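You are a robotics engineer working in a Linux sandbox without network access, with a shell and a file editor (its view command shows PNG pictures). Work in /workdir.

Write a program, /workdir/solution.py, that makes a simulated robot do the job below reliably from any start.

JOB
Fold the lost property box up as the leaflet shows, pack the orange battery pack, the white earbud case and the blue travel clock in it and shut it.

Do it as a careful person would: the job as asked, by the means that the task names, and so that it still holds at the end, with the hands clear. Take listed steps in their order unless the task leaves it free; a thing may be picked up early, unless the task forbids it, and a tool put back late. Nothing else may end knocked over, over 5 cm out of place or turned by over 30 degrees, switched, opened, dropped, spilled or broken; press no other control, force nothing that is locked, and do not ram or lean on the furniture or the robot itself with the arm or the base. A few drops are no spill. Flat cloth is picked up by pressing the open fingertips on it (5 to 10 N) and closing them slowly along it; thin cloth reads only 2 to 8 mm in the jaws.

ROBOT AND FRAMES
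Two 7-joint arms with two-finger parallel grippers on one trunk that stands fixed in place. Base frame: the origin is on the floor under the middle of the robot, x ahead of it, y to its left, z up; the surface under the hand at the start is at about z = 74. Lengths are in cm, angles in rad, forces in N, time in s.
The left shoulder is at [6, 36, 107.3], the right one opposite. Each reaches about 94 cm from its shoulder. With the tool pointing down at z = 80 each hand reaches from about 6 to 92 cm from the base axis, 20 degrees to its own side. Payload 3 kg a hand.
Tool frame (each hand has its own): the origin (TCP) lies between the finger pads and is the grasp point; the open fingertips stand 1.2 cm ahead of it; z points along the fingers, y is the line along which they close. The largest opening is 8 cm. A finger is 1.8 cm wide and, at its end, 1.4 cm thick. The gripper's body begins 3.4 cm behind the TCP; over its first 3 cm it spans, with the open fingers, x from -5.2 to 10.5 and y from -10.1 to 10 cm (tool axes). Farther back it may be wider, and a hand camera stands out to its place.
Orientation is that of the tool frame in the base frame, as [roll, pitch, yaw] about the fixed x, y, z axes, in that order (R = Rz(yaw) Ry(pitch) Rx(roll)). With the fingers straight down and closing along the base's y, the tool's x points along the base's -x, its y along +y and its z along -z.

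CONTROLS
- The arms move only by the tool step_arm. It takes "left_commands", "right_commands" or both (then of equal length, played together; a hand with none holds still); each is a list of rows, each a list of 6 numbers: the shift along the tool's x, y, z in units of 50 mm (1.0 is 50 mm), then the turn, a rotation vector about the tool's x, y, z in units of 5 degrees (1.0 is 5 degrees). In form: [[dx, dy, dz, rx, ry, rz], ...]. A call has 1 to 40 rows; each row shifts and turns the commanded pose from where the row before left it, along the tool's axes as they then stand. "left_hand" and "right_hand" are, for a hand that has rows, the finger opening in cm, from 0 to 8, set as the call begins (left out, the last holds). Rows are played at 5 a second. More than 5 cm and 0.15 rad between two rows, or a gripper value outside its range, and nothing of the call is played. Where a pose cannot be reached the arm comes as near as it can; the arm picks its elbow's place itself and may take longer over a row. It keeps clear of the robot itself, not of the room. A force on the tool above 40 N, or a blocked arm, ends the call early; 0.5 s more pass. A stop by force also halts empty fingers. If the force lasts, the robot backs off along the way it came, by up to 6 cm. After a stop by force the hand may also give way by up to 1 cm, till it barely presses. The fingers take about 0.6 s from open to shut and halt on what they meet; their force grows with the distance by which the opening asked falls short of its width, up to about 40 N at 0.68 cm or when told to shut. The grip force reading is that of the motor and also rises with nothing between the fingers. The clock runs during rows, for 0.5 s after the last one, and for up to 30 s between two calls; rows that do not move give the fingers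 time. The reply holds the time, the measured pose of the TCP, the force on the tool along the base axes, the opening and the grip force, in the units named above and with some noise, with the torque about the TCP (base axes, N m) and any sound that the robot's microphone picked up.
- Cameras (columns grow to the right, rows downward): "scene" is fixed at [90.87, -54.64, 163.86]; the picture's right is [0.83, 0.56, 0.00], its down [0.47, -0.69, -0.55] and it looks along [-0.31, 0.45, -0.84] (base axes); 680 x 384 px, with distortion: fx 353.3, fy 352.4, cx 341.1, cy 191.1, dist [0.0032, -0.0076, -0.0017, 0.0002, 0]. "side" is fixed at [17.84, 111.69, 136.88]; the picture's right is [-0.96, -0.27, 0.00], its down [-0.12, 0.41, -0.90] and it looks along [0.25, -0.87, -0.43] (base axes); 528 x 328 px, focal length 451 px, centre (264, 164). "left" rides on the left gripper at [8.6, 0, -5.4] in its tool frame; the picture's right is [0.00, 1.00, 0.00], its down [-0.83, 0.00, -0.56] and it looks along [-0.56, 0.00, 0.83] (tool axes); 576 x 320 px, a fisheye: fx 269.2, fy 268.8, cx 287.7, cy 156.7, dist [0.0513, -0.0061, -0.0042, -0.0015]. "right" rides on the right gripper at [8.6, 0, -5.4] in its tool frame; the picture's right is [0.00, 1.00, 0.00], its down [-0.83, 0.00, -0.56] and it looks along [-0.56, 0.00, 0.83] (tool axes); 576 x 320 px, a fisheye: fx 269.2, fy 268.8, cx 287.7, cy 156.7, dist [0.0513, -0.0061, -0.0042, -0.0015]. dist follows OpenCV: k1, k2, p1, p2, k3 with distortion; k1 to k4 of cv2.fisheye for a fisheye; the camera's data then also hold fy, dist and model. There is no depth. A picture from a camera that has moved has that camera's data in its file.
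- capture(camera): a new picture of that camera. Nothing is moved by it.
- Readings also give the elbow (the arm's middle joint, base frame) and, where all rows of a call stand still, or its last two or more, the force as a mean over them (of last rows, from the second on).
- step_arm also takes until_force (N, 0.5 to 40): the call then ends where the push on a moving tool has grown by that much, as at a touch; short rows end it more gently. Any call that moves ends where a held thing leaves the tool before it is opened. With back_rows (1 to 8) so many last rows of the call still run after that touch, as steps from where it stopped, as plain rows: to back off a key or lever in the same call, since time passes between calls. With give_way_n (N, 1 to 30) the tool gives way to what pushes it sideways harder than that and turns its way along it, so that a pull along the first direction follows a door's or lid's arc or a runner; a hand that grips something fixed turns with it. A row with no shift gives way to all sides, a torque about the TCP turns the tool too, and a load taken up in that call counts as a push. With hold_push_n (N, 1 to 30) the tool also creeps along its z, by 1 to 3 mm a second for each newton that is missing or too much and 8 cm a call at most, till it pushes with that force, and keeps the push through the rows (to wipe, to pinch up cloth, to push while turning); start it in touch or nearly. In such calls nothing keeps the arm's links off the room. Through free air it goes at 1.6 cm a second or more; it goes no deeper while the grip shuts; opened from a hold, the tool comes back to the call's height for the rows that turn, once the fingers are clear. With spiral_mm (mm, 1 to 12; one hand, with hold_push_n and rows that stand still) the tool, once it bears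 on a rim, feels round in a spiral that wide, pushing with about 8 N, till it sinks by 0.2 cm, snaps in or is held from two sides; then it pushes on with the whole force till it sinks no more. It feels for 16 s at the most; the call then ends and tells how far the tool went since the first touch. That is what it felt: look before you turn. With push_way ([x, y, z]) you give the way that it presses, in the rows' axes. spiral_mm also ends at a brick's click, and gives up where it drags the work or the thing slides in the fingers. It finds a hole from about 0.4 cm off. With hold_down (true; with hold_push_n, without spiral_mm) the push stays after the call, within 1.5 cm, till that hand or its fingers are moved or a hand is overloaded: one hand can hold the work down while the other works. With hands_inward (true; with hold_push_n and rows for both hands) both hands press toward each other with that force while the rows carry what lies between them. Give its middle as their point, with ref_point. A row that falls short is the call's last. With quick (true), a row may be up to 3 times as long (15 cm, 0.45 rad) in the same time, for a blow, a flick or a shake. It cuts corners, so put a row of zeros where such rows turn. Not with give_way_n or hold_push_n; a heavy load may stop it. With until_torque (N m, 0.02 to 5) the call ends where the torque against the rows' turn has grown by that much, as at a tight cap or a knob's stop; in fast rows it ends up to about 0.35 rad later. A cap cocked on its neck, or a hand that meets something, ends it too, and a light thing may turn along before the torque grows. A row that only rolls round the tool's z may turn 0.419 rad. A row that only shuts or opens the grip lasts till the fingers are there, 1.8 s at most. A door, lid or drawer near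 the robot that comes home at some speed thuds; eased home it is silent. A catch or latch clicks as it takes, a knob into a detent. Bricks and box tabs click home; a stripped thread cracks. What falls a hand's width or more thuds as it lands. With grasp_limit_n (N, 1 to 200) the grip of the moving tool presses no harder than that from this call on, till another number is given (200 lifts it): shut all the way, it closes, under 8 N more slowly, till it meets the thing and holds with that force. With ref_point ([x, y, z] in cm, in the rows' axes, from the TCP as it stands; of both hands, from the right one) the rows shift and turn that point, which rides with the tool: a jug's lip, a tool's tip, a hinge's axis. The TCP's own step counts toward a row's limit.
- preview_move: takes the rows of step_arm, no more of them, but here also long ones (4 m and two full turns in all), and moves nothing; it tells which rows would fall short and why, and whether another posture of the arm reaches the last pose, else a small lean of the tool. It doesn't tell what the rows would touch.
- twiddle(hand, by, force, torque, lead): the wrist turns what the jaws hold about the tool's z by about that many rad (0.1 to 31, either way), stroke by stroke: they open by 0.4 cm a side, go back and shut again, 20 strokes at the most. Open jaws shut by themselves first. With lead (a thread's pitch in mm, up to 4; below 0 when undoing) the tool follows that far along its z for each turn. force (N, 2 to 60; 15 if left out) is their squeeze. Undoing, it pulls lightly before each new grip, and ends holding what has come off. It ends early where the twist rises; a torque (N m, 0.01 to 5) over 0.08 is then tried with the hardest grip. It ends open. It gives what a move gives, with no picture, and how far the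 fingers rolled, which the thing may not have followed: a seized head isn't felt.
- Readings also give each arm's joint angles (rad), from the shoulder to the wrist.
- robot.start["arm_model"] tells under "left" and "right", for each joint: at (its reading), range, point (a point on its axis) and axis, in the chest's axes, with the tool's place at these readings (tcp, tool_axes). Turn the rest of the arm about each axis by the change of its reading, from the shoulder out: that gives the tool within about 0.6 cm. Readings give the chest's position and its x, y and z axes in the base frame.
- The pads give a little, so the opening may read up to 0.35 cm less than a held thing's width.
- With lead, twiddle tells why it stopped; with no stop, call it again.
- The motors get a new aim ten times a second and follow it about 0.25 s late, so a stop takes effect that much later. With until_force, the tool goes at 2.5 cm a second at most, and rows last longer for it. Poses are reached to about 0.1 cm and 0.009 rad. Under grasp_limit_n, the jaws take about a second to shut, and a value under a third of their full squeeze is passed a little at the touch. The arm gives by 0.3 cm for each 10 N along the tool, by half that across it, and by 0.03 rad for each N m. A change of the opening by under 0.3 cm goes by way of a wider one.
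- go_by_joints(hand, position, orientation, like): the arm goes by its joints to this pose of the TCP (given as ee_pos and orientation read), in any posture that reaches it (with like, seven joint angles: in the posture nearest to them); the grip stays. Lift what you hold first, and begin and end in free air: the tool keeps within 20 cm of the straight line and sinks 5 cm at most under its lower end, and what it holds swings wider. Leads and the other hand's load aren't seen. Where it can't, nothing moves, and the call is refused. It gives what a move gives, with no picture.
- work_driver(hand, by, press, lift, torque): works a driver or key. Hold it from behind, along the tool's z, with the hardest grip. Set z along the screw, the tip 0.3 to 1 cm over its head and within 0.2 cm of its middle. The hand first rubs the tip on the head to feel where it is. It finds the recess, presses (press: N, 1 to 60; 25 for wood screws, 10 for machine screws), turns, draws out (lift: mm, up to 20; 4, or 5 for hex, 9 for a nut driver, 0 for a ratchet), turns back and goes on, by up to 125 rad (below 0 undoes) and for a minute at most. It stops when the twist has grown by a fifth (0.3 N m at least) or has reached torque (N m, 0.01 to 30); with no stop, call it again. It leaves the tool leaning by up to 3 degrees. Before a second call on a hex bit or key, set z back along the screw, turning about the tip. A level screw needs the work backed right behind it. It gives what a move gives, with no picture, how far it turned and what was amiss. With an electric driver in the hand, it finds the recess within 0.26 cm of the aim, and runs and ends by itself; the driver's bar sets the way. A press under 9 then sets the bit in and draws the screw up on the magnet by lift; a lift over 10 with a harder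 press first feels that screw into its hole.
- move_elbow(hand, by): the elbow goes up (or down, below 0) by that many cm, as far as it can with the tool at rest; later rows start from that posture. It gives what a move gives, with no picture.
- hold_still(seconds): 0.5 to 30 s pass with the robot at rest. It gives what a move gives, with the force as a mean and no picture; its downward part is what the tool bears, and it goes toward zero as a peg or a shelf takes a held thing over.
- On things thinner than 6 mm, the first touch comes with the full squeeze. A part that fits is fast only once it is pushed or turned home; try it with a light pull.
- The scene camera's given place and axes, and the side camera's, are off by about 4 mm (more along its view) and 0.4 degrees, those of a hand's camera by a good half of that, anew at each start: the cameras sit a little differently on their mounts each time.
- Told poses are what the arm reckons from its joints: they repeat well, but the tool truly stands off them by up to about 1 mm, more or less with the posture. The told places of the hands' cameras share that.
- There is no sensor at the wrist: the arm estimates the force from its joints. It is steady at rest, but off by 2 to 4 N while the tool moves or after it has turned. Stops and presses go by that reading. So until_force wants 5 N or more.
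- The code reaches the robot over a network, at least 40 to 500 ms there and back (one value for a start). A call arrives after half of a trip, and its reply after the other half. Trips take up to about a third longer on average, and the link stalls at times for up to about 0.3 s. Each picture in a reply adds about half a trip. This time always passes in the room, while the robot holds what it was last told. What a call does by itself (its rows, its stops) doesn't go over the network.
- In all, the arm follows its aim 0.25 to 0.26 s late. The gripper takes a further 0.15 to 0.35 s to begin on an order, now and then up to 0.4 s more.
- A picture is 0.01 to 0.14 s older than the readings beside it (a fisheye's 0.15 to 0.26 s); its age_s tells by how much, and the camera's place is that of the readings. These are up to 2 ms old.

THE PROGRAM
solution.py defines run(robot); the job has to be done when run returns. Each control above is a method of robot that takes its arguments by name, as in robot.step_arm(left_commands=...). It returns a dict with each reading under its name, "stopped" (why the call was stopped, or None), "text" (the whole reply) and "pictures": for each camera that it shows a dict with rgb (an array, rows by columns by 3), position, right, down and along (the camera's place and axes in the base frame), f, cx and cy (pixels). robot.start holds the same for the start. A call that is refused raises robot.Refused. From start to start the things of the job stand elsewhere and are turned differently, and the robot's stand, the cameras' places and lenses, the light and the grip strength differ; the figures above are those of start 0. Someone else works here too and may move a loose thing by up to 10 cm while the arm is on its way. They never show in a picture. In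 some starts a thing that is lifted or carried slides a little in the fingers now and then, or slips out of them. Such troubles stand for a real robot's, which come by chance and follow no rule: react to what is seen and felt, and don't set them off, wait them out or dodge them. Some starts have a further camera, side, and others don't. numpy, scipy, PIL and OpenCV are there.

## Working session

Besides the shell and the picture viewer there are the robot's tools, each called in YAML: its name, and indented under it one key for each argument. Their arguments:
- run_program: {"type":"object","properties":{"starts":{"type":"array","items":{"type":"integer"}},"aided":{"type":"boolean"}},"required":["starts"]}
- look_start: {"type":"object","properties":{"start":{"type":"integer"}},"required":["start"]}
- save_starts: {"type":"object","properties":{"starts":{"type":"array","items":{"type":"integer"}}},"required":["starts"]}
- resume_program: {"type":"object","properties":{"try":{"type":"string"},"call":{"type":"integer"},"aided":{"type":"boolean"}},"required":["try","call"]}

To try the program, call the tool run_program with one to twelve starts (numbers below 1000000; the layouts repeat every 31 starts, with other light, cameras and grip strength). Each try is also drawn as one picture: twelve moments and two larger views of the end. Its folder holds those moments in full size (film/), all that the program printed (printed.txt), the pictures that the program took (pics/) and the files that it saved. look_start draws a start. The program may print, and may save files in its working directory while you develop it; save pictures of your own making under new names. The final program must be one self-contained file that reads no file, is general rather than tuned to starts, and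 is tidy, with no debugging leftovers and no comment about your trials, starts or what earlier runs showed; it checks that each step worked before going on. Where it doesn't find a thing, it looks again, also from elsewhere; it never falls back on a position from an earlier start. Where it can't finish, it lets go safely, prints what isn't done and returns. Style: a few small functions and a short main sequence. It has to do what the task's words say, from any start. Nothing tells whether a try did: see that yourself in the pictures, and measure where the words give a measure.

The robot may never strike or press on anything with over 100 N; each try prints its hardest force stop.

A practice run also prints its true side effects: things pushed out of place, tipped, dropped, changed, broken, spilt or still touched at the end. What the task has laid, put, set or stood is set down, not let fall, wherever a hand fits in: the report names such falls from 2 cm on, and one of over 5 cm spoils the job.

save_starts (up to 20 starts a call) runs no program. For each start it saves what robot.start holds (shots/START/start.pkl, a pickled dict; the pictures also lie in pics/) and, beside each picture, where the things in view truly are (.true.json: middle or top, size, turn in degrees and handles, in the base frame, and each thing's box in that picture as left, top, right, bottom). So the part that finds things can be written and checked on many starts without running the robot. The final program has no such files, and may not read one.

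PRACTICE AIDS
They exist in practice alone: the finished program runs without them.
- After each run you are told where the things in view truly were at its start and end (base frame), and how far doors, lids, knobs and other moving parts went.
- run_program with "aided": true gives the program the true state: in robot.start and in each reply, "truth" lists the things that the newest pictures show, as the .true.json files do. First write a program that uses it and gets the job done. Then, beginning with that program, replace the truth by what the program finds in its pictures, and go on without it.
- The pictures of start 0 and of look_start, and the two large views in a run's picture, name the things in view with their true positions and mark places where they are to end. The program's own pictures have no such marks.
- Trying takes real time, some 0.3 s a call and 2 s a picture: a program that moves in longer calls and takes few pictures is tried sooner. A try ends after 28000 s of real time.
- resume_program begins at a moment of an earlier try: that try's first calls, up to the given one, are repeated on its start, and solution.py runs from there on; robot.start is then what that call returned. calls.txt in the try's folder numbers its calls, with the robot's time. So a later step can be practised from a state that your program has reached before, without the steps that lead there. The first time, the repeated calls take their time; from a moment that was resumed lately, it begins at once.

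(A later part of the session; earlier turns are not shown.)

run_program:
  starts: [132,133,150,161,127,142]

```text
start 132: the program ran to its end; ended at 1048 s after 486 calls; force stops 0; side effects: none; picture: runs/060_start132/film.png
truly, at the start (base frame, cm): lost property box middle [63.1, 13.8, 74.1], turned -173.0 degrees; orange battery pack middle [56.1, -20.5, 75.1], turned -177.0 degrees; lost property box inside top [63.1, 13.7, 74.2], turned -173.0 degrees; white earbud case middle [57.5, -32.8, 75.1], turned 160.0 degrees; blue travel clock middle [73.4, 40.7, 74.9], turned 104.0 degrees; lost property box lid flap middle [67.2, -18.0, 74.1], turned to -0.0 degrees (shut 90.0, open 0.0); lost property box lid middle [65.9, -7.8, 74.1], turned to -0.0 degrees (shut 90.0, open 0.0); lost property box right lid wing middle [54.7, -9.6, 74.1], turned to 0.0 degrees (shut 90.0, open 0.0); lost property box right front ear middle [49.6, 23.3, 74.1], turned to 0.0 degrees (shut 90.0, open 0.0); lost property box left lid wing middle [77.1, -6.7, 74.1], turned to 0.0 degrees (shut 90.0, open 0.0); lost property box wall top middle [61.3, 27.6, 74.1], turned to -0.0 degrees (shut 90.0, open 0.0); lost property box inner wall middle [61.0, 30.4, 74.1], turned to -0.0 degrees (shut 90.0, open 0.0); lost property box front wall middle [61.7, 24.8, 74.1], turned to -0.0 degrees (shut 90.0, open 0.0); lost property box right side middle [51.0, 12.2, 74.1], turned to 0.0 degrees (shut 90.0, open 0.0); lost property box back wall middle [64.5, 2.8, 74.1], turned to -0.0 degrees (shut 90.0, open 0.0); lost property box right back ear middle [52.4, 1.3, 74.1], turned to 0.0 degrees (shut 90.0, open 0.0)
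truly, at the end (base frame, cm): lost property box middle [53.8, 16.9, 74.1], turned -179.0 degrees; orange battery pack middle [54.0, 12.3, 75.2], turned -178.0 degrees; lost property box inside top [53.8, 16.8, 74.2], turned -179.0 degrees; white earbud case middle [58.3, 18.9, 75.3], turned -179.0 degrees; blue travel clock middle [49.3, 18.9, 75.1], turned 91.0 degrees; lost property box wall top middle [53.7, 25.2, 79.3], turned to 86.7 degrees (shut 90.0, open 0.0); lost property box back wall middle [54.0, 8.4, 76.7], turned to 87.7 degrees (shut 90.0, open 0.0); lost property box front wall middle [53.7, 25.4, 76.7], turned to 89.5 degrees (shut 90.0, open 0.0); lost property box lid flap middle [53.7, 24.5, 77.1], turned to 87.5 degrees (shut 90.0, open 0.0); lost property box inner wall middle [53.7, 24.9, 76.8], turned to 92.5 degrees (shut 90.0, open 0.0); lost property box left front ear middle [60.4, 25.2, 76.7], turned to 89.6 degrees (shut 90.0, open 0.0); lost property box left back ear middle [60.8, 8.8, 76.7], turned to 89.5 degrees (shut 90.0, open 0.0); lost property box right back ear middle [47.1, 8.6, 76.7], turned to 89.5 degrees (shut 90.0, open 0.0); lost property box right front ear middle [47.1, 25.1, 76.7], turned to 89.6 degrees (shut 90.0, open 0.0); lost property box lid middle [53.8, 16.4, 79.3], turned to 92.4 degrees (shut 90.0, open 0.0); lost property box left lid wing middle [62.9, 16.9, 77.2], turned to 94.4 degrees (shut 90.0, open 0.0)
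truly, parts that move: lost property box lid flap turns from 90 (shut) to 0 (open) degrees: -0 at the start, -1.6 to 119.7 on the way, 87.5 at the end; lost property box lid turns from 90 (shut) to 0 (open) degrees: -0 at the start, -0.4 to 92.4 on the way, 92.4 at the end; lost property box right lid wing turns from 90 (shut) to 0 (open) degrees: 0 at the start, 0 to 158.4 on the way, 92.7 at the end; lost property box right front ear turns from 90 (shut) to 0 (open) degrees: 0 at the start, -55.7 to 140.7 on the way, 89.6 at the end; lost property box left lid wing turns from 90 (shut) to 0 (open) degrees: 0 at the start, -0.1 to 161.6 on the way, 94.4 at the end; lost property box wall top turns from 90 (shut) to 0 (open) degrees: -0 at the start, -0 to 101 on the way, 86.7 at the end; lost property box inner wall turns from 90 (shut) to 0 (open) degrees: -0 at the start, -0 to 105.9 on the way, 92.5 at the end; lost property box front wall turns from 90 (shut) to 0 (open) degrees: -0 at the start, -0 to 90.6 on the way, 89.5 at the end
The box is folded, packed and shut.

start 133: the program ran to its end; ended at 1099 s after 515 calls; force stops 0; side effects: none; picture: runs/060_start133/film.png
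truly, at the start (base frame, cm): lost property box middle [69.0, 12.4, 74.1], turned 169.0 degrees; orange battery pack middle [62.8, -29.1, 75.0], turned -27.0 degrees; lost property box inside top [69.0, 12.3, 74.2], turned 169.0 degrees; white earbud case middle [75.9, -31.5, 75.1], turned 41.0 degrees; blue travel clock middle [57.3, 37.8, 74.9], turned 130.0 degrees; lost property box lid flap middle [63.2, -19.1, 74.1], turned to 0.0 degrees (shut 90.0, open 0.0); lost property box right side middle [57.0, 14.6, 74.1], turned to 0.0 degrees (shut 90.0, open 0.0); lost property box right front ear middle [59.1, 25.6, 74.1], turned to -0.0 degrees (shut 90.0, open 0.0); lost property box lid middle [65.1, -9.0, 74.1], turned to 0.0 degrees (shut 90.0, open 0.0); lost property box right back ear middle [55.1, 3.8, 74.1], turned to 0.0 degrees (shut 90.0, open 0.0); lost property box right lid wing middle [53.9, -7.3, 74.1], turned to 0.0 degrees (shut 90.0, open 0.0); lost property box left lid wing middle [76.1, -11.4, 74.1], turned to 0.0 degrees (shut 90.0, open 0.0); lost property box front wall middle [71.1, 23.3, 74.1], turned to -0.0 degrees (shut 90.0, open 0.0); lost property box wall top middle [71.6, 26.1, 74.1], turned to -0.0 degrees (shut 90.0, open 0.0); lost property box inner wall middle [72.1, 28.8, 74.1], turned to -0.0 degrees (shut 90.0, open 0.0); lost property box back wall middle [67.0, 1.5, 74.1], turned to -0.0 degrees (shut 90.0, open 0.0)
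truly, at the end (base frame, cm): lost property box middle [58.6, 17.1, 74.1], turned -179.0 degrees; orange battery pack middle [58.7, 12.1, 75.2], turned 1.0 degrees; lost property box inside top [58.6, 17.0, 74.2], turned -179.0 degrees; white earbud case middle [62.9, 18.8, 75.3], turned 1.0 degrees; blue travel clock middle [54.0, 18.8, 75.1], turned 91.0 degrees; lost property box wall top middle [58.4, 25.4, 79.3], turned to 85.7 degrees (shut 90.0, open 0.0); lost property box lid flap middle [58.4, 24.7, 77.1], turned to 87.5 degrees (shut 90.0, open 0.0); lost property box front wall middle [58.4, 25.6, 76.7], turned to 89.5 degrees (shut 90.0, open 0.0); lost property box back wall middle [58.7, 8.5, 76.7], turned to 87.7 degrees (shut 90.0, open 0.0); lost property box inner wall middle [58.4, 25.1, 76.8], turned to 93.5 degrees (shut 90.0, open 0.0); lost property box left front ear middle [65.1, 25.4, 76.7], turned to 89.6 degrees (shut 90.0, open 0.0); lost property box left back ear middle [65.5, 9.0, 76.7], turned to 89.5 degrees (shut 90.0, open 0.0); lost property box right front ear middle [51.8, 25.2, 76.7], turned to 89.6 degrees (shut 90.0, open 0.0); lost property box right back ear middle [51.9, 8.7, 76.7], turned to 89.5 degrees (shut 90.0, open 0.0); lost property box lid middle [58.6, 16.5, 79.3], turned to 92.3 degrees (shut 90.0, open 0.0); lost property box left lid wing middle [67.7, 17.0, 77.2], turned to 93.2 degrees (shut 90.0, open 0.0)
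truly, parts that move: lost property box lid flap turns from 90 (shut) to 0 (open) degrees: 0 at the start, -0.6 to 120.9 on the way, 87.5 at the end; lost property box right side turns from 90 (shut) to 0 (open) degrees: 0 at the start, 0 to 154.5 on the way, 89.9 at the end; lost property box right front ear turns from 90 (shut) to 0 (open) degrees: -0 at the start, -41 to 140.1 on the way, 89.6 at the end; lost property box lid turns from 90 (shut) to 0 (open) degrees: 0 at the start, -0.2 to 92.3 on the way, 92.3 at the end; lost property box right back ear turns from 90 (shut) to 0 (open) degrees: 0 at the start, -46.5 to 158.8 on the way, 89.5 at the end; lost property box right lid wing turns from 90 (shut) to 0 (open) degrees: 0 at the start, 0 to 158.1 on the way, 92.3 at the end; lost property box left lid wing turns from 90 (shut) to 0 (open) degrees: 0 at the start, -0.1 to 159 on the way, 93.2 at the end; lost property box front wall turns from 90 (shut) to 0 (open) degrees: -0 at the start, -0 to 90.6 on the way, 89.5 at the end
moving the blue travel clock aside: the blue travel clock is not gripped where it was seen
The box is folded, packed and shut.

start 150: the program ran to its end; ended at 1241 s after 501 calls; force stops 0; side effects: none; picture: runs/060_start150/film.png
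truly, at the start (base frame, cm): lost property box middle [65.4, -13.2, 74.1], turned 22.0 degrees; orange battery pack middle [85.8, -37.2, 75.0], turned -130.0 degrees; lost property box inside top [65.4, -13.1, 74.2], turned 22.0 degrees; white earbud case middle [81.8, -48.7, 75.1], turned -31.0 degrees; blue travel clock middle [51.5, 25.2, 74.9], turned 57.0 degrees; lost property box left lid wing middle [46.5, 2.9, 74.1], turned to 0.0 degrees (shut 90.0, open 0.0); lost property box lid middle [57.1, 6.9, 74.1], turned to 0.0 degrees (shut 90.0, open 0.0); lost property box lid flap middle [53.2, 16.4, 74.1], turned to 0.0 degrees (shut 90.0, open 0.0); lost property box left back ear middle [50.0, -7.7, 74.1], turned to 0.0 degrees (shut 90.0, open 0.0); lost property box back wall middle [61.2, -3.0, 74.1], turned to -0.0 degrees (shut 90.0, open 0.0); lost property box right lid wing middle [67.4, 11.6, 74.1], turned to 0.0 degrees (shut 90.0, open 0.0); lost property box left side middle [54.1, -17.9, 74.1], turned to 0.0 degrees (shut 90.0, open 0.0); lost property box right back ear middle [72.5, 1.6, 74.1], turned to 0.0 degrees (shut 90.0, open 0.0); lost property box right side middle [76.7, -8.5, 74.1], turned to 0.0 degrees (shut 90.0, open 0.0); lost property box left front ear middle [58.4, -28.2, 74.1], turned to -0.0 degrees (shut 90.0, open 0.0); lost property box front wall middle [69.6, -23.4, 74.1], turned to -0.0 degrees (shut 90.0, open 0.0)
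truly, at the end (base frame, cm): lost property box middle [59.1, -16.9, 74.1], turned -1.0 degrees; orange battery pack middle [59.0, -11.8, 75.2], turned 179.0 degrees; lost property box inside top [59.1, -16.8, 74.2], turned -1.0 degrees; white earbud case middle [63.4, -18.7, 75.3], turned -2.0 degrees; blue travel clock middle [54.3, -18.6, 75.1], turned 89.0 degrees; lost property box wall top middle [58.9, -25.2, 79.3], turned to 85.5 degrees (shut 90.0, open 0.0); lost property box lid flap middle [58.9, -24.6, 77.1], turned to 87.6 degrees (shut 90.0, open 0.0); lost property box front wall middle [58.9, -25.4, 76.7], turned to 89.5 degrees (shut 90.0, open 0.0); lost property box back wall middle [59.2, -8.4, 76.7], turned to 87.7 degrees (shut 90.0, open 0.0); lost property box inner wall middle [58.9, -24.9, 76.8], turned to 93.7 degrees (shut 90.0, open 0.0); lost property box right front ear middle [65.5, -25.3, 76.6], turned to 89.6 degrees (shut 90.0, open 0.0); lost property box right back ear middle [66.0, -8.8, 76.6], turned to 89.5 degrees (shut 90.0, open 0.0); lost property box left front ear middle [52.2, -25.0, 76.7], turned to 89.6 degrees (shut 90.0, open 0.0); lost property box left back ear middle [52.4, -8.5, 76.7], turned to 89.5 degrees (shut 90.0, open 0.0); lost property box lid middle [59.1, -16.4, 79.3], turned to 92.3 degrees (shut 90.0, open 0.0); lost property box right lid wing middle [68.1, -17.0, 77.2], turned to 95.1 degrees (shut 90.0, open 0.0)
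truly, parts that move: lost property box left lid wing turns from 90 (shut) to 0 (open) degrees: 0 at the start, 0 to 158.9 on the way, 93.3 at the end; lost property box lid turns from 90 (shut) to 0 (open) degrees: 0 at the start, -0.8 to 92.3 on the way, 92.3 at the end; lost property box lid flap turns from 90 (shut) to 0 (open) degrees: 0 at the start, -0.3 to 119.7 on the way, 87.6 at the end; lost property box left back ear turns from 90 (shut) to 0 (open) degrees: 0 at the start, -55.4 to 156.7 on the way, 89.5 at the end; lost property box back wall turns from 90 (shut) to 0 (open) degrees: -0 at the start, -1.6 to 90.5 on the way, 87.7 at the end; lost property box right lid wing turns from 90 (shut) to 0 (open) degrees: 0 at the start, -0.1 to 161.7 on the way, 95.1 at the end; lost property box left side turns from 90 (shut) to 0 (open) degrees: 0 at the start, 0 to 156.6 on the way, 89.8 at the end; lost property box right back ear turns from 90 (shut) to 0 (open) degrees: 0 at the start, -43.6 to 158.2 on the way, 89.5 at the end
pack the blue travel clock: the fingers met something beside the blue travel clock
The box is folded, packed and shut.

start 161: the program ran to its end; ended at 1225 s after 504 calls; force stops 0; side effects: none; picture: runs/060_start161/film.png
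truly, at the start (base frame, cm): lost property box middle [65.6, -2.9, 74.1], turned 178.0 degrees; orange battery pack middle [66.9, -49.6, 75.0], turned -17.0 degrees; lost property box inside top [65.6, -3.1, 74.2], turned 178.0 degrees; white earbud case middle [71.8, -37.5, 75.3], turned 125.0 degrees; blue travel clock middle [62.4, 25.5, 74.9], turned -118.0 degrees; lost property box right lid wing middle [53.4, -24.6, 74.1], turned to 0.0 degrees (shut 90.0, open 0.0); lost property box lid flap middle [64.3, -35.0, 74.1], turned to -0.0 degrees (shut 90.0, open 0.0); lost property box lid middle [64.7, -24.7, 74.1], turned to 0.0 degrees (shut 90.0, open 0.0); lost property box right front ear middle [53.9, 8.7, 74.1], turned to -0.0 degrees (shut 90.0, open 0.0); lost property box right back ear middle [53.0, -13.4, 74.1], turned to 0.0 degrees (shut 90.0, open 0.0); lost property box right side middle [53.4, -2.4, 74.1], turned to -0.0 degrees (shut 90.0, open 0.0); lost property box back wall middle [65.1, -14.0, 74.1], turned to -0.0 degrees (shut 90.0, open 0.0); lost property box left lid wing middle [76.0, -25.5, 74.1], turned to 0.0 degrees (shut 90.0, open 0.0); lost property box front wall middle [66.0, 8.1, 74.1], turned to -0.0 degrees (shut 90.0, open 0.0); lost property box wall top middle [66.1, 11.0, 74.1], turned to -0.0 degrees (shut 90.0, open 0.0); lost property box left back ear middle [77.3, -14.4, 74.1], turned to 0.0 degrees (shut 90.0, open 0.0)
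truly, at the end (base frame, cm): lost property box middle [58.8, 17.1, 74.1], turned -180.0 degrees; orange battery pack middle [58.9, 12.1, 75.2], turned 1.0 degrees; lost property box inside top [58.8, 17.0, 74.2], turned -180.0 degrees; white earbud case middle [63.3, 19.0, 75.3], turned -179.0 degrees; blue travel clock middle [54.2, 18.9, 75.1], turned -90.0 degrees; lost property box wall top middle [58.7, 25.4, 79.3], turned to 87.0 degrees (shut 90.0, open 0.0); lost property box back wall middle [58.9, 8.5, 76.7], turned to 87.7 degrees (shut 90.0, open 0.0); lost property box front wall middle [58.7, 25.6, 76.7], turned to 89.5 degrees (shut 90.0, open 0.0); lost property box lid flap middle [58.7, 24.7, 77.0], turned to 87.4 degrees (shut 90.0, open 0.0); lost property box inner wall middle [58.7, 25.1, 76.8], turned to 92.2 degrees (shut 90.0, open 0.0); lost property box left front ear middle [65.4, 25.4, 76.7], turned to 89.6 degrees (shut 90.0, open 0.0); lost property box left back ear middle [65.7, 8.9, 76.7], turned to 89.5 degrees (shut 90.0, open 0.0); lost property box right front ear middle [52.0, 25.3, 76.7], turned to 89.6 degrees (shut 90.0, open 0.0); lost property box right back ear middle [52.0, 8.8, 76.7], turned to 89.7 degrees (shut 90.0, open 0.0); lost property box lid middle [58.8, 16.5, 79.3], turned to 92.5 degrees (shut 90.0, open 0.0); lost property box left lid wing middle [67.9, 17.0, 77.2], turned to 93.9 degrees (shut 90.0, open 0.0)
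truly, parts that move: lost property box right lid wing turns from 90 (shut) to 0 (open) degrees: 0 at the start, 0 to 158.2 on the way, 91.9 at the end; lost property box lid flap turns from 90 (shut) to 0 (open) degrees: -0 at the start, -0.1 to 122.7 on the way, 87.4 at the end; lost property box lid turns from 90 (shut) to 0 (open) degrees: 0 at the start, -0.7 to 92.5 on the way, 92.5 at the end; lost property box right front ear turns from 90 (shut) to 0 (open) degrees: -0 at the start, -41.5 to 140.9 on the way, 89.6 at the end; lost property box right back ear turns from 90 (shut) to 0 (open) degrees: 0 at the start, -46.6 to 160 on the way, 89.7 at the end; lost property box right side turns from 90 (shut) to 0 (open) degrees: -0 at the start, -0 to 154.4 on the way, 89.9 at the end; lost property box back wall turns from 90 (shut) to 0 (open) degrees: -0 at the start, -0.5 to 90.5 on the way, 87.7 at the end; lost property box left lid wing turns from 90 (shut) to 0 (open) degrees: 0 at the start, -0.1 to 159.9 on the way, 93.9 at the end
pack the white earbud case: the white earbud case is not gripped where it was seen
The box is folded, packed and shut.

start 127: the program ran to its end; ended at 1052 s after 471 calls; force stops 0; side effects: none; picture: runs/060_start127/film.png
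truly, at the start (base frame, cm): lost property box middle [58.8, 19.8, 74.1], turned -174.0 degrees; orange battery pack middle [68.2, -28.0, 75.0], turned 176.0 degrees; lost property box inside top [58.8, 19.7, 74.2], turned -174.0 degrees; white earbud case middle [47.7, -23.9, 75.1], turned 11.0 degrees; blue travel clock middle [64.1, 47.9, 74.9], turned -63.0 degrees; lost property box lid flap middle [62.4, -12.0, 74.1], turned to 0.0 degrees (shut 90.0, open 0.0); lost property box inner wall middle [57.0, 36.4, 74.1], turned to -0.0 degrees (shut 90.0, open 0.0); lost property box right lid wing middle [50.0, -3.4, 74.1], turned to 0.0 degrees (shut 90.0, open 0.0); lost property box wall top middle [57.3, 33.6, 74.1], turned to -0.0 degrees (shut 90.0, open 0.0); lost property box front wall middle [57.6, 30.8, 74.1], turned to -0.0 degrees (shut 90.0, open 0.0); lost property box lid middle [61.2, -1.8, 74.1], turned to 0.0 degrees (shut 90.0, open 0.0); lost property box left front ear middle [69.7, 32.2, 74.1], turned to -0.0 degrees (shut 90.0, open 0.0); lost property box right front ear middle [45.5, 29.6, 74.1], turned to -0.0 degrees (shut 90.0, open 0.0); lost property box right back ear middle [47.9, 7.6, 74.1], turned to 0.0 degrees (shut 90.0, open 0.0); lost property box left side middle [71.0, 21.2, 74.1], turned to 0.0 degrees (shut 90.0, open 0.0); lost property box right side middle [46.7, 18.5, 74.1], turned to 0.0 degrees (shut 90.0, open 0.0)
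truly, at the end (base frame, cm): lost property box middle [49.2, 16.9, 74.1], turned -178.0 degrees; orange battery pack middle [49.3, 11.9, 75.2], turned -176.0 degrees; lost property box inside top [49.2, 16.8, 74.2], turned -178.0 degrees; white earbud case middle [53.6, 18.9, 75.3], turned 2.0 degrees; blue travel clock middle [44.5, 18.5, 75.1], turned -88.0 degrees; lost property box wall top middle [48.9, 25.2, 79.3], turned to 84.7 degrees (shut 90.0, open 0.0); lost property box front wall middle [48.9, 25.4, 76.7], turned to 89.5 degrees (shut 90.0, open 0.0); lost property box back wall middle [49.5, 8.4, 76.7], turned to 87.8 degrees (shut 90.0, open 0.0); lost property box inner wall middle [48.9, 24.9, 76.8], turned to 94.4 degrees (shut 90.0, open 0.0); lost property box lid flap middle [48.9, 24.6, 76.9], turned to 86.9 degrees (shut 90.0, open 0.0); lost property box left front ear middle [55.6, 25.4, 76.7], turned to 89.6 degrees (shut 90.0, open 0.0); lost property box left back ear middle [56.3, 8.9, 76.7], turned to 89.5 degrees (shut 90.0, open 0.0); lost property box right front ear middle [42.2, 25.0, 76.7], turned to 89.6 degrees (shut 90.0, open 0.0); lost property box right back ear middle [42.6, 8.5, 76.7], turned to 89.5 degrees (shut 90.0, open 0.0); lost property box lid middle [49.2, 16.4, 79.2], turned to 93.0 degrees (shut 90.0, open 0.0); lost property box left lid wing middle [58.3, 17.0, 77.1], turned to 93.6 degrees (shut 90.0, open 0.0)
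truly, parts that move: lost property box lid flap turns from 90 (shut) to 0 (open) degrees: 0 at the start, -1.3 to 120.5 on the way, 86.9 at the end; lost property box inner wall turns from 90 (shut) to 0 (open) degrees: -0 at the start, -0 to 108.2 on the way, 94.4 at the end; lost property box right lid wing turns from 90 (shut) to 0 (open) degrees: 0 at the start, 0 to 157.7 on the way, 92.3 at the end; lost property box wall top turns from 90 (shut) to 0 (open) degrees: -0 at the start, -0 to 100.1 on the way, 84.7 at the end; lost property box front wall turns from 90 (shut) to 0 (open) degrees: -0 at the start, -0 to 90.6 on the way, 89.5 at the end; lost property box lid turns from 90 (shut) to 0 (open) degrees: 0 at the start, -0.7 to 93 on the way, 93 at the end; lost property box left front ear turns from 90 (shut) to 0 (open) degrees: -0 at the start, -49.2 to 141.4 on the way, 89.6 at the end; lost property box right front ear turns from 90 (shut) to 0 (open) degrees: -0 at the start, -54.8 to 143 on the way, 89.6 at the end
The box is folded, packed and shut.

start 142: the program ran to its end; ended at 1107 s after 510 calls; force stops 0; side effects: none; picture: runs/060_start142/film.png
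truly, at the start (base frame, cm): lost property box middle [70.9, 0.7, 74.1], turned -169.0 degrees; orange battery pack middle [64.1, -36.9, 75.0], turned 108.0 degrees; lost property box inside top [70.9, 0.6, 74.2], turned -169.0 degrees; white earbud case middle [83.7, -44.3, 75.1], turned 118.0 degrees; blue travel clock middle [69.9, 36.9, 74.9], turned -164.0 degrees; lost property box right lid wing middle [64.2, -23.2, 74.1], turned to 0.0 degrees (shut 90.0, open 0.0); lost property box right back ear middle [61.1, -12.5, 74.1], turned to 0.0 degrees (shut 90.0, open 0.0); lost property box right front ear middle [56.7, 9.2, 74.1], turned to -0.0 degrees (shut 90.0, open 0.0); lost property box right side middle [58.9, -1.7, 74.1], turned to 0.0 degrees (shut 90.0, open 0.0); lost property box lid middle [75.2, -20.6, 74.1], turned to 0.0 degrees (shut 90.0, open 0.0); lost property box back wall middle [73.1, -10.1, 74.1], turned to -0.0 degrees (shut 90.0, open 0.0); lost property box wall top middle [68.1, 14.3, 74.1], turned to -0.0 degrees (shut 90.0, open 0.0); lost property box inner wall middle [67.5, 17.1, 74.1], turned to -0.0 degrees (shut 90.0, open 0.0); lost property box front wall middle [68.7, 11.6, 74.1], turned to -0.0 degrees (shut 90.0, open 0.0); lost property box lid flap middle [77.2, -30.7, 74.1], turned to 0.0 degrees (shut 90.0, open 0.0); lost property box left front ear middle [80.6, 14.1, 74.1], turned to -0.0 degrees (shut 90.0, open 0.0)
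truly, at the end (base frame, cm): lost property box middle [65.9, 16.9, 74.1], turned -179.0 degrees; orange battery pack middle [65.9, 11.5, 75.2], turned -177.0 degrees; lost property box inside top [65.9, 16.8, 74.2], turned -179.0 degrees; white earbud case middle [70.4, 18.7, 75.3], turned -179.0 degrees; blue travel clock middle [61.1, 18.7, 75.1], turned -179.0 degrees; lost property box wall top middle [65.8, 25.2, 79.3], turned to 85.0 degrees (shut 90.0, open 0.0); lost property box back wall middle [66.0, 8.3, 76.7], turned to 87.7 degrees (shut 90.0, open 0.0); lost property box front wall middle [65.8, 25.4, 76.7], turned to 89.5 degrees (shut 90.0, open 0.0); lost property box lid flap middle [65.8, 24.5, 77.1], turned to 87.5 degrees (shut 90.0, open 0.0); lost property box inner wall middle [65.8, 24.9, 76.8], turned to 94.2 degrees (shut 90.0, open 0.0); lost property box left back ear middle [72.9, 8.8, 76.7], turned to 89.5 degrees (shut 90.0, open 0.0); lost property box left front ear middle [72.4, 25.2, 76.7], turned to 89.6 degrees (shut 90.0, open 0.0); lost property box right back ear middle [59.2, 8.5, 76.7], turned to 89.6 degrees (shut 90.0, open 0.0); lost property box right front ear middle [59.1, 25.0, 76.7], turned to 89.6 degrees (shut 90.0, open 0.0); lost property box lid middle [65.9, 16.3, 79.3], turned to 92.4 degrees (shut 90.0, open 0.0); lost property box left lid wing middle [75.0, 16.9, 77.2], turned to 94.8 degrees (shut 90.0, open 0.0)
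truly, parts that move: lost property box right lid wing turns from 90 (shut) to 0 (open) degrees: 0 at the start, 0 to 156.3 on the way, 91.5 at the end; lost property box right back ear turns from 90 (shut) to 0 (open) degrees: 0 at the start, -34 to 158.8 on the way, 89.6 at the end; lost property box right front ear turns from 90 (shut) to 0 (open) degrees: -0 at the start, -27.6 to 139.7 on the way, 89.6 at the end; lost property box right side turns from 90 (shut) to 0 (open) degrees: 0 at the start, 0 to 151.5 on the way, 89.2 at the end; lost property box lid turns from 90 (shut) to 0 (open) degrees: 0 at the start, -2 to 92.4 on the way, 92.4 at the end; lost property box back wall turns from 90 (shut) to 0 (open) degrees: -0 at the start, -0.8 to 90.5 on the way, 87.7 at the end; lost property box wall top turns from 90 (shut) to 0 (open) degrees: -0 at the start, -0.1 to 99.5 on the way, 85 at the end; lost property box inner wall turns from 90 (shut) to 0 (open) degrees: -0 at the start, -0.1 to 105.7 on the way, 94.2 at the end
pack the orange battery pack: stopped in row 19 (right hand): the held thing left the tool; the commanded pose is now the measured one
The box is folded, packed and shut.
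```

View /workdir/runs/060_start142/film.png

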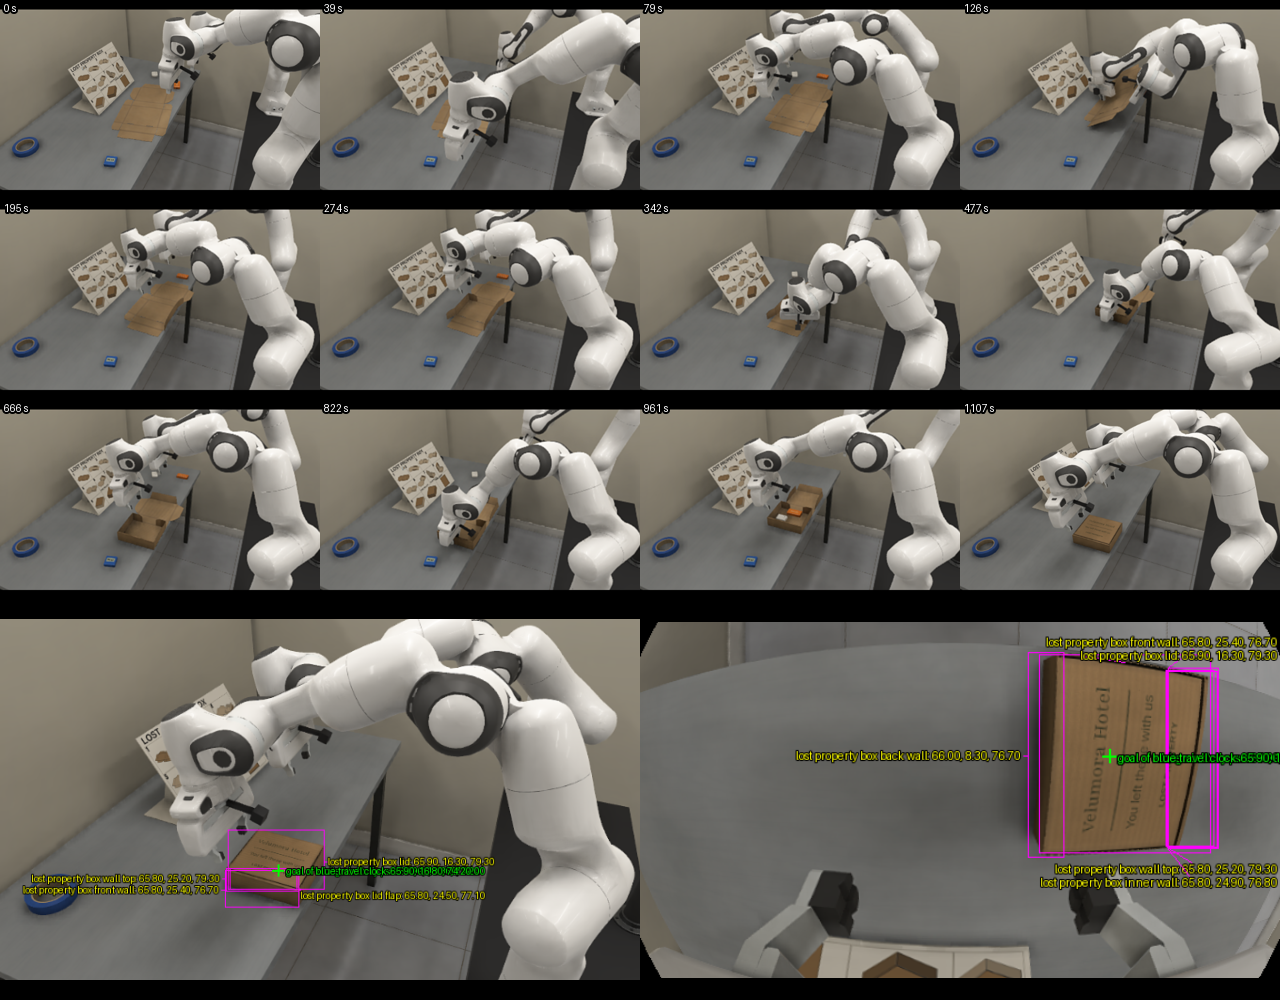

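```bash
cd /workdir; ls runs/060_start142 runs/060_start142/film; grep -n -i "left the tool\|thud" runs/060_start*/calls.txt | cut -c1-260; ls tmp | head -100 | tr '\n' ' '; ls | tr '\n' ' '
```

```text
runs/060_start142:
calls.txt
film
film.png
pics
printed.txt
solution.py

runs/060_start142/film:
00_0s.png
01_39s.png
02_79s.png
03_126s.png
04_195s.png
05_274s.png
06_342s.png
07_477s.png
08_666s.png
09_822s.png
10_961s.png
11_1107s.png
a.png all0.png all1.png all2.png b.png c.py col.py d1.txt d2.txt dry_35.txt dry_40.txt dry_45.txt dry_55.txt e30.py e31.py e32.py e33.py final_v1.py final_v2.py lay.py lay2.py m.py q.py q2.py s0_left.png s0_right.png s0_scene.png s0_side.png s1.py s2.py s3.py s4.py src_039 t1.py t10.py t11.py t12.py t13.py t14.py t2.py t20.py t21.py t22.py t23.py t3.py t4.py t5.py t6.py t7.py t8.py t9.py x1.py x2.py x3.py x4.py NOTES.md __pycache__ dev pics runs shots solution.py src src_bak_1730 start0 tmp 
```

```bash
cd /workdir; head -c 600 runs/060_start142/calls.txt; echo ...; cat runs/060_start142/printed.txt; awk '{print}' runs/060_start142/calls.txt | sed -n '395,440p' | cut -c1-200; ls runs/060_start142/pics | tail -40 | tr '\n' ' '
```

```text
1 1.3 s step_arm
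2 3.6 s step_arm
3 4.7 s hold_still
4 4.8 s capture
5 6.0 s hold_still
6 6.0 s capture
7 6.9 s step_arm
8 9.2 s step_arm
9 10.3 s hold_still
10 10.4 s capture
11 11.5 s hold_still
12 11.6 s capture
13 18.9 s step_arm
14 19.7 s step_arm
15 22.3 s step_arm
16 23.4 s hold_still
17 23.4 s capture
18 27.1 s step_arm
19 30.5 s step_arm
20 33.2 s step_arm
21 34.6 s step_arm
22 38.0 s step_arm
23 38.8 s step_arm
24 41.6 s step_arm
25 43.5 s step_arm
26 45.3 s step_arm
27 46.5 s step_arm
28 50.1 s step_arm
29 51.2 s hold_still
30 51.2 s capture
31 52.4 s hold_still
32 52.5 s capture
33...
pack the orange battery pack: stopped in row 19 (right hand): the held thing left the tool; the commanded pose is now the measured one
The box is folded, packed and shut.
395 874.3 s capture
396 875.4 s hold_still
397 875.5 s capture
398 879.0 s step_arm
399 879.8 s step_arm
400 881.5 s step_arm
401 882.6 s hold_still
402 882.7 s capture
403 883.5 s step_arm
404 885.1 s step_arm
405 886.2 s hold_still
406 886.3 s capture
407 888.9 s step_arm
408 892.3 s step_arm
409 894.3 s step_arm
410 895.6 s step_arm
411 900.8 s step_arm
412 902.2 s step_arm
413 904.8 s step_arm
414 906.8 s step_arm
415 908.5 s step_arm
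416 909.9 s step_arm
417 913.1 s step_arm
418 914.2 s hold_still
419 914.2 s capture
420 915.4 s hold_still
421 915.5 s capture
422 919.0 s step_arm
423 919.8 s step_arm
424 922.9 s step_arm
425 924.0 s hold_still
426 924.1 s capture
427 927.8 s step_arm
428 931.2 s step_arm
429 934.0 s step_arm
430 935.3 s step_arm
431 942.5 s step_arm
432 943.9 s step_arm
433 946.3 s step_arm
434 948.2 s step_arm
435 950.0 s step_arm
436 951.2 s step_arm
437 954.4 s step_arm
438 955.4 s hold_still
439 955.5 s capture
440 956.6 s hold_still
425_right.json 425_right.png 430_right.json 430_right.png 446_left.json 446_left.png 448_right.json 448_right.png 453_right.json 453_right.png 457_right.json 457_right.png 471_left.json 471_left.png 473_right.json 473_right.png 478_right.json 478_right.png 491_left.json 491_left.png 493_right.json 493_right.png 499_left.json 499_left.png 512_left.json 512_left.png 514_right.json 514_right.png 526_left.json 526_left.png 528_right.json 528_right.png 552_left.json 552_left.png 554_right.json 554_right.png 563_left.json 563_left.png 565_right.json 565_right.png 
```

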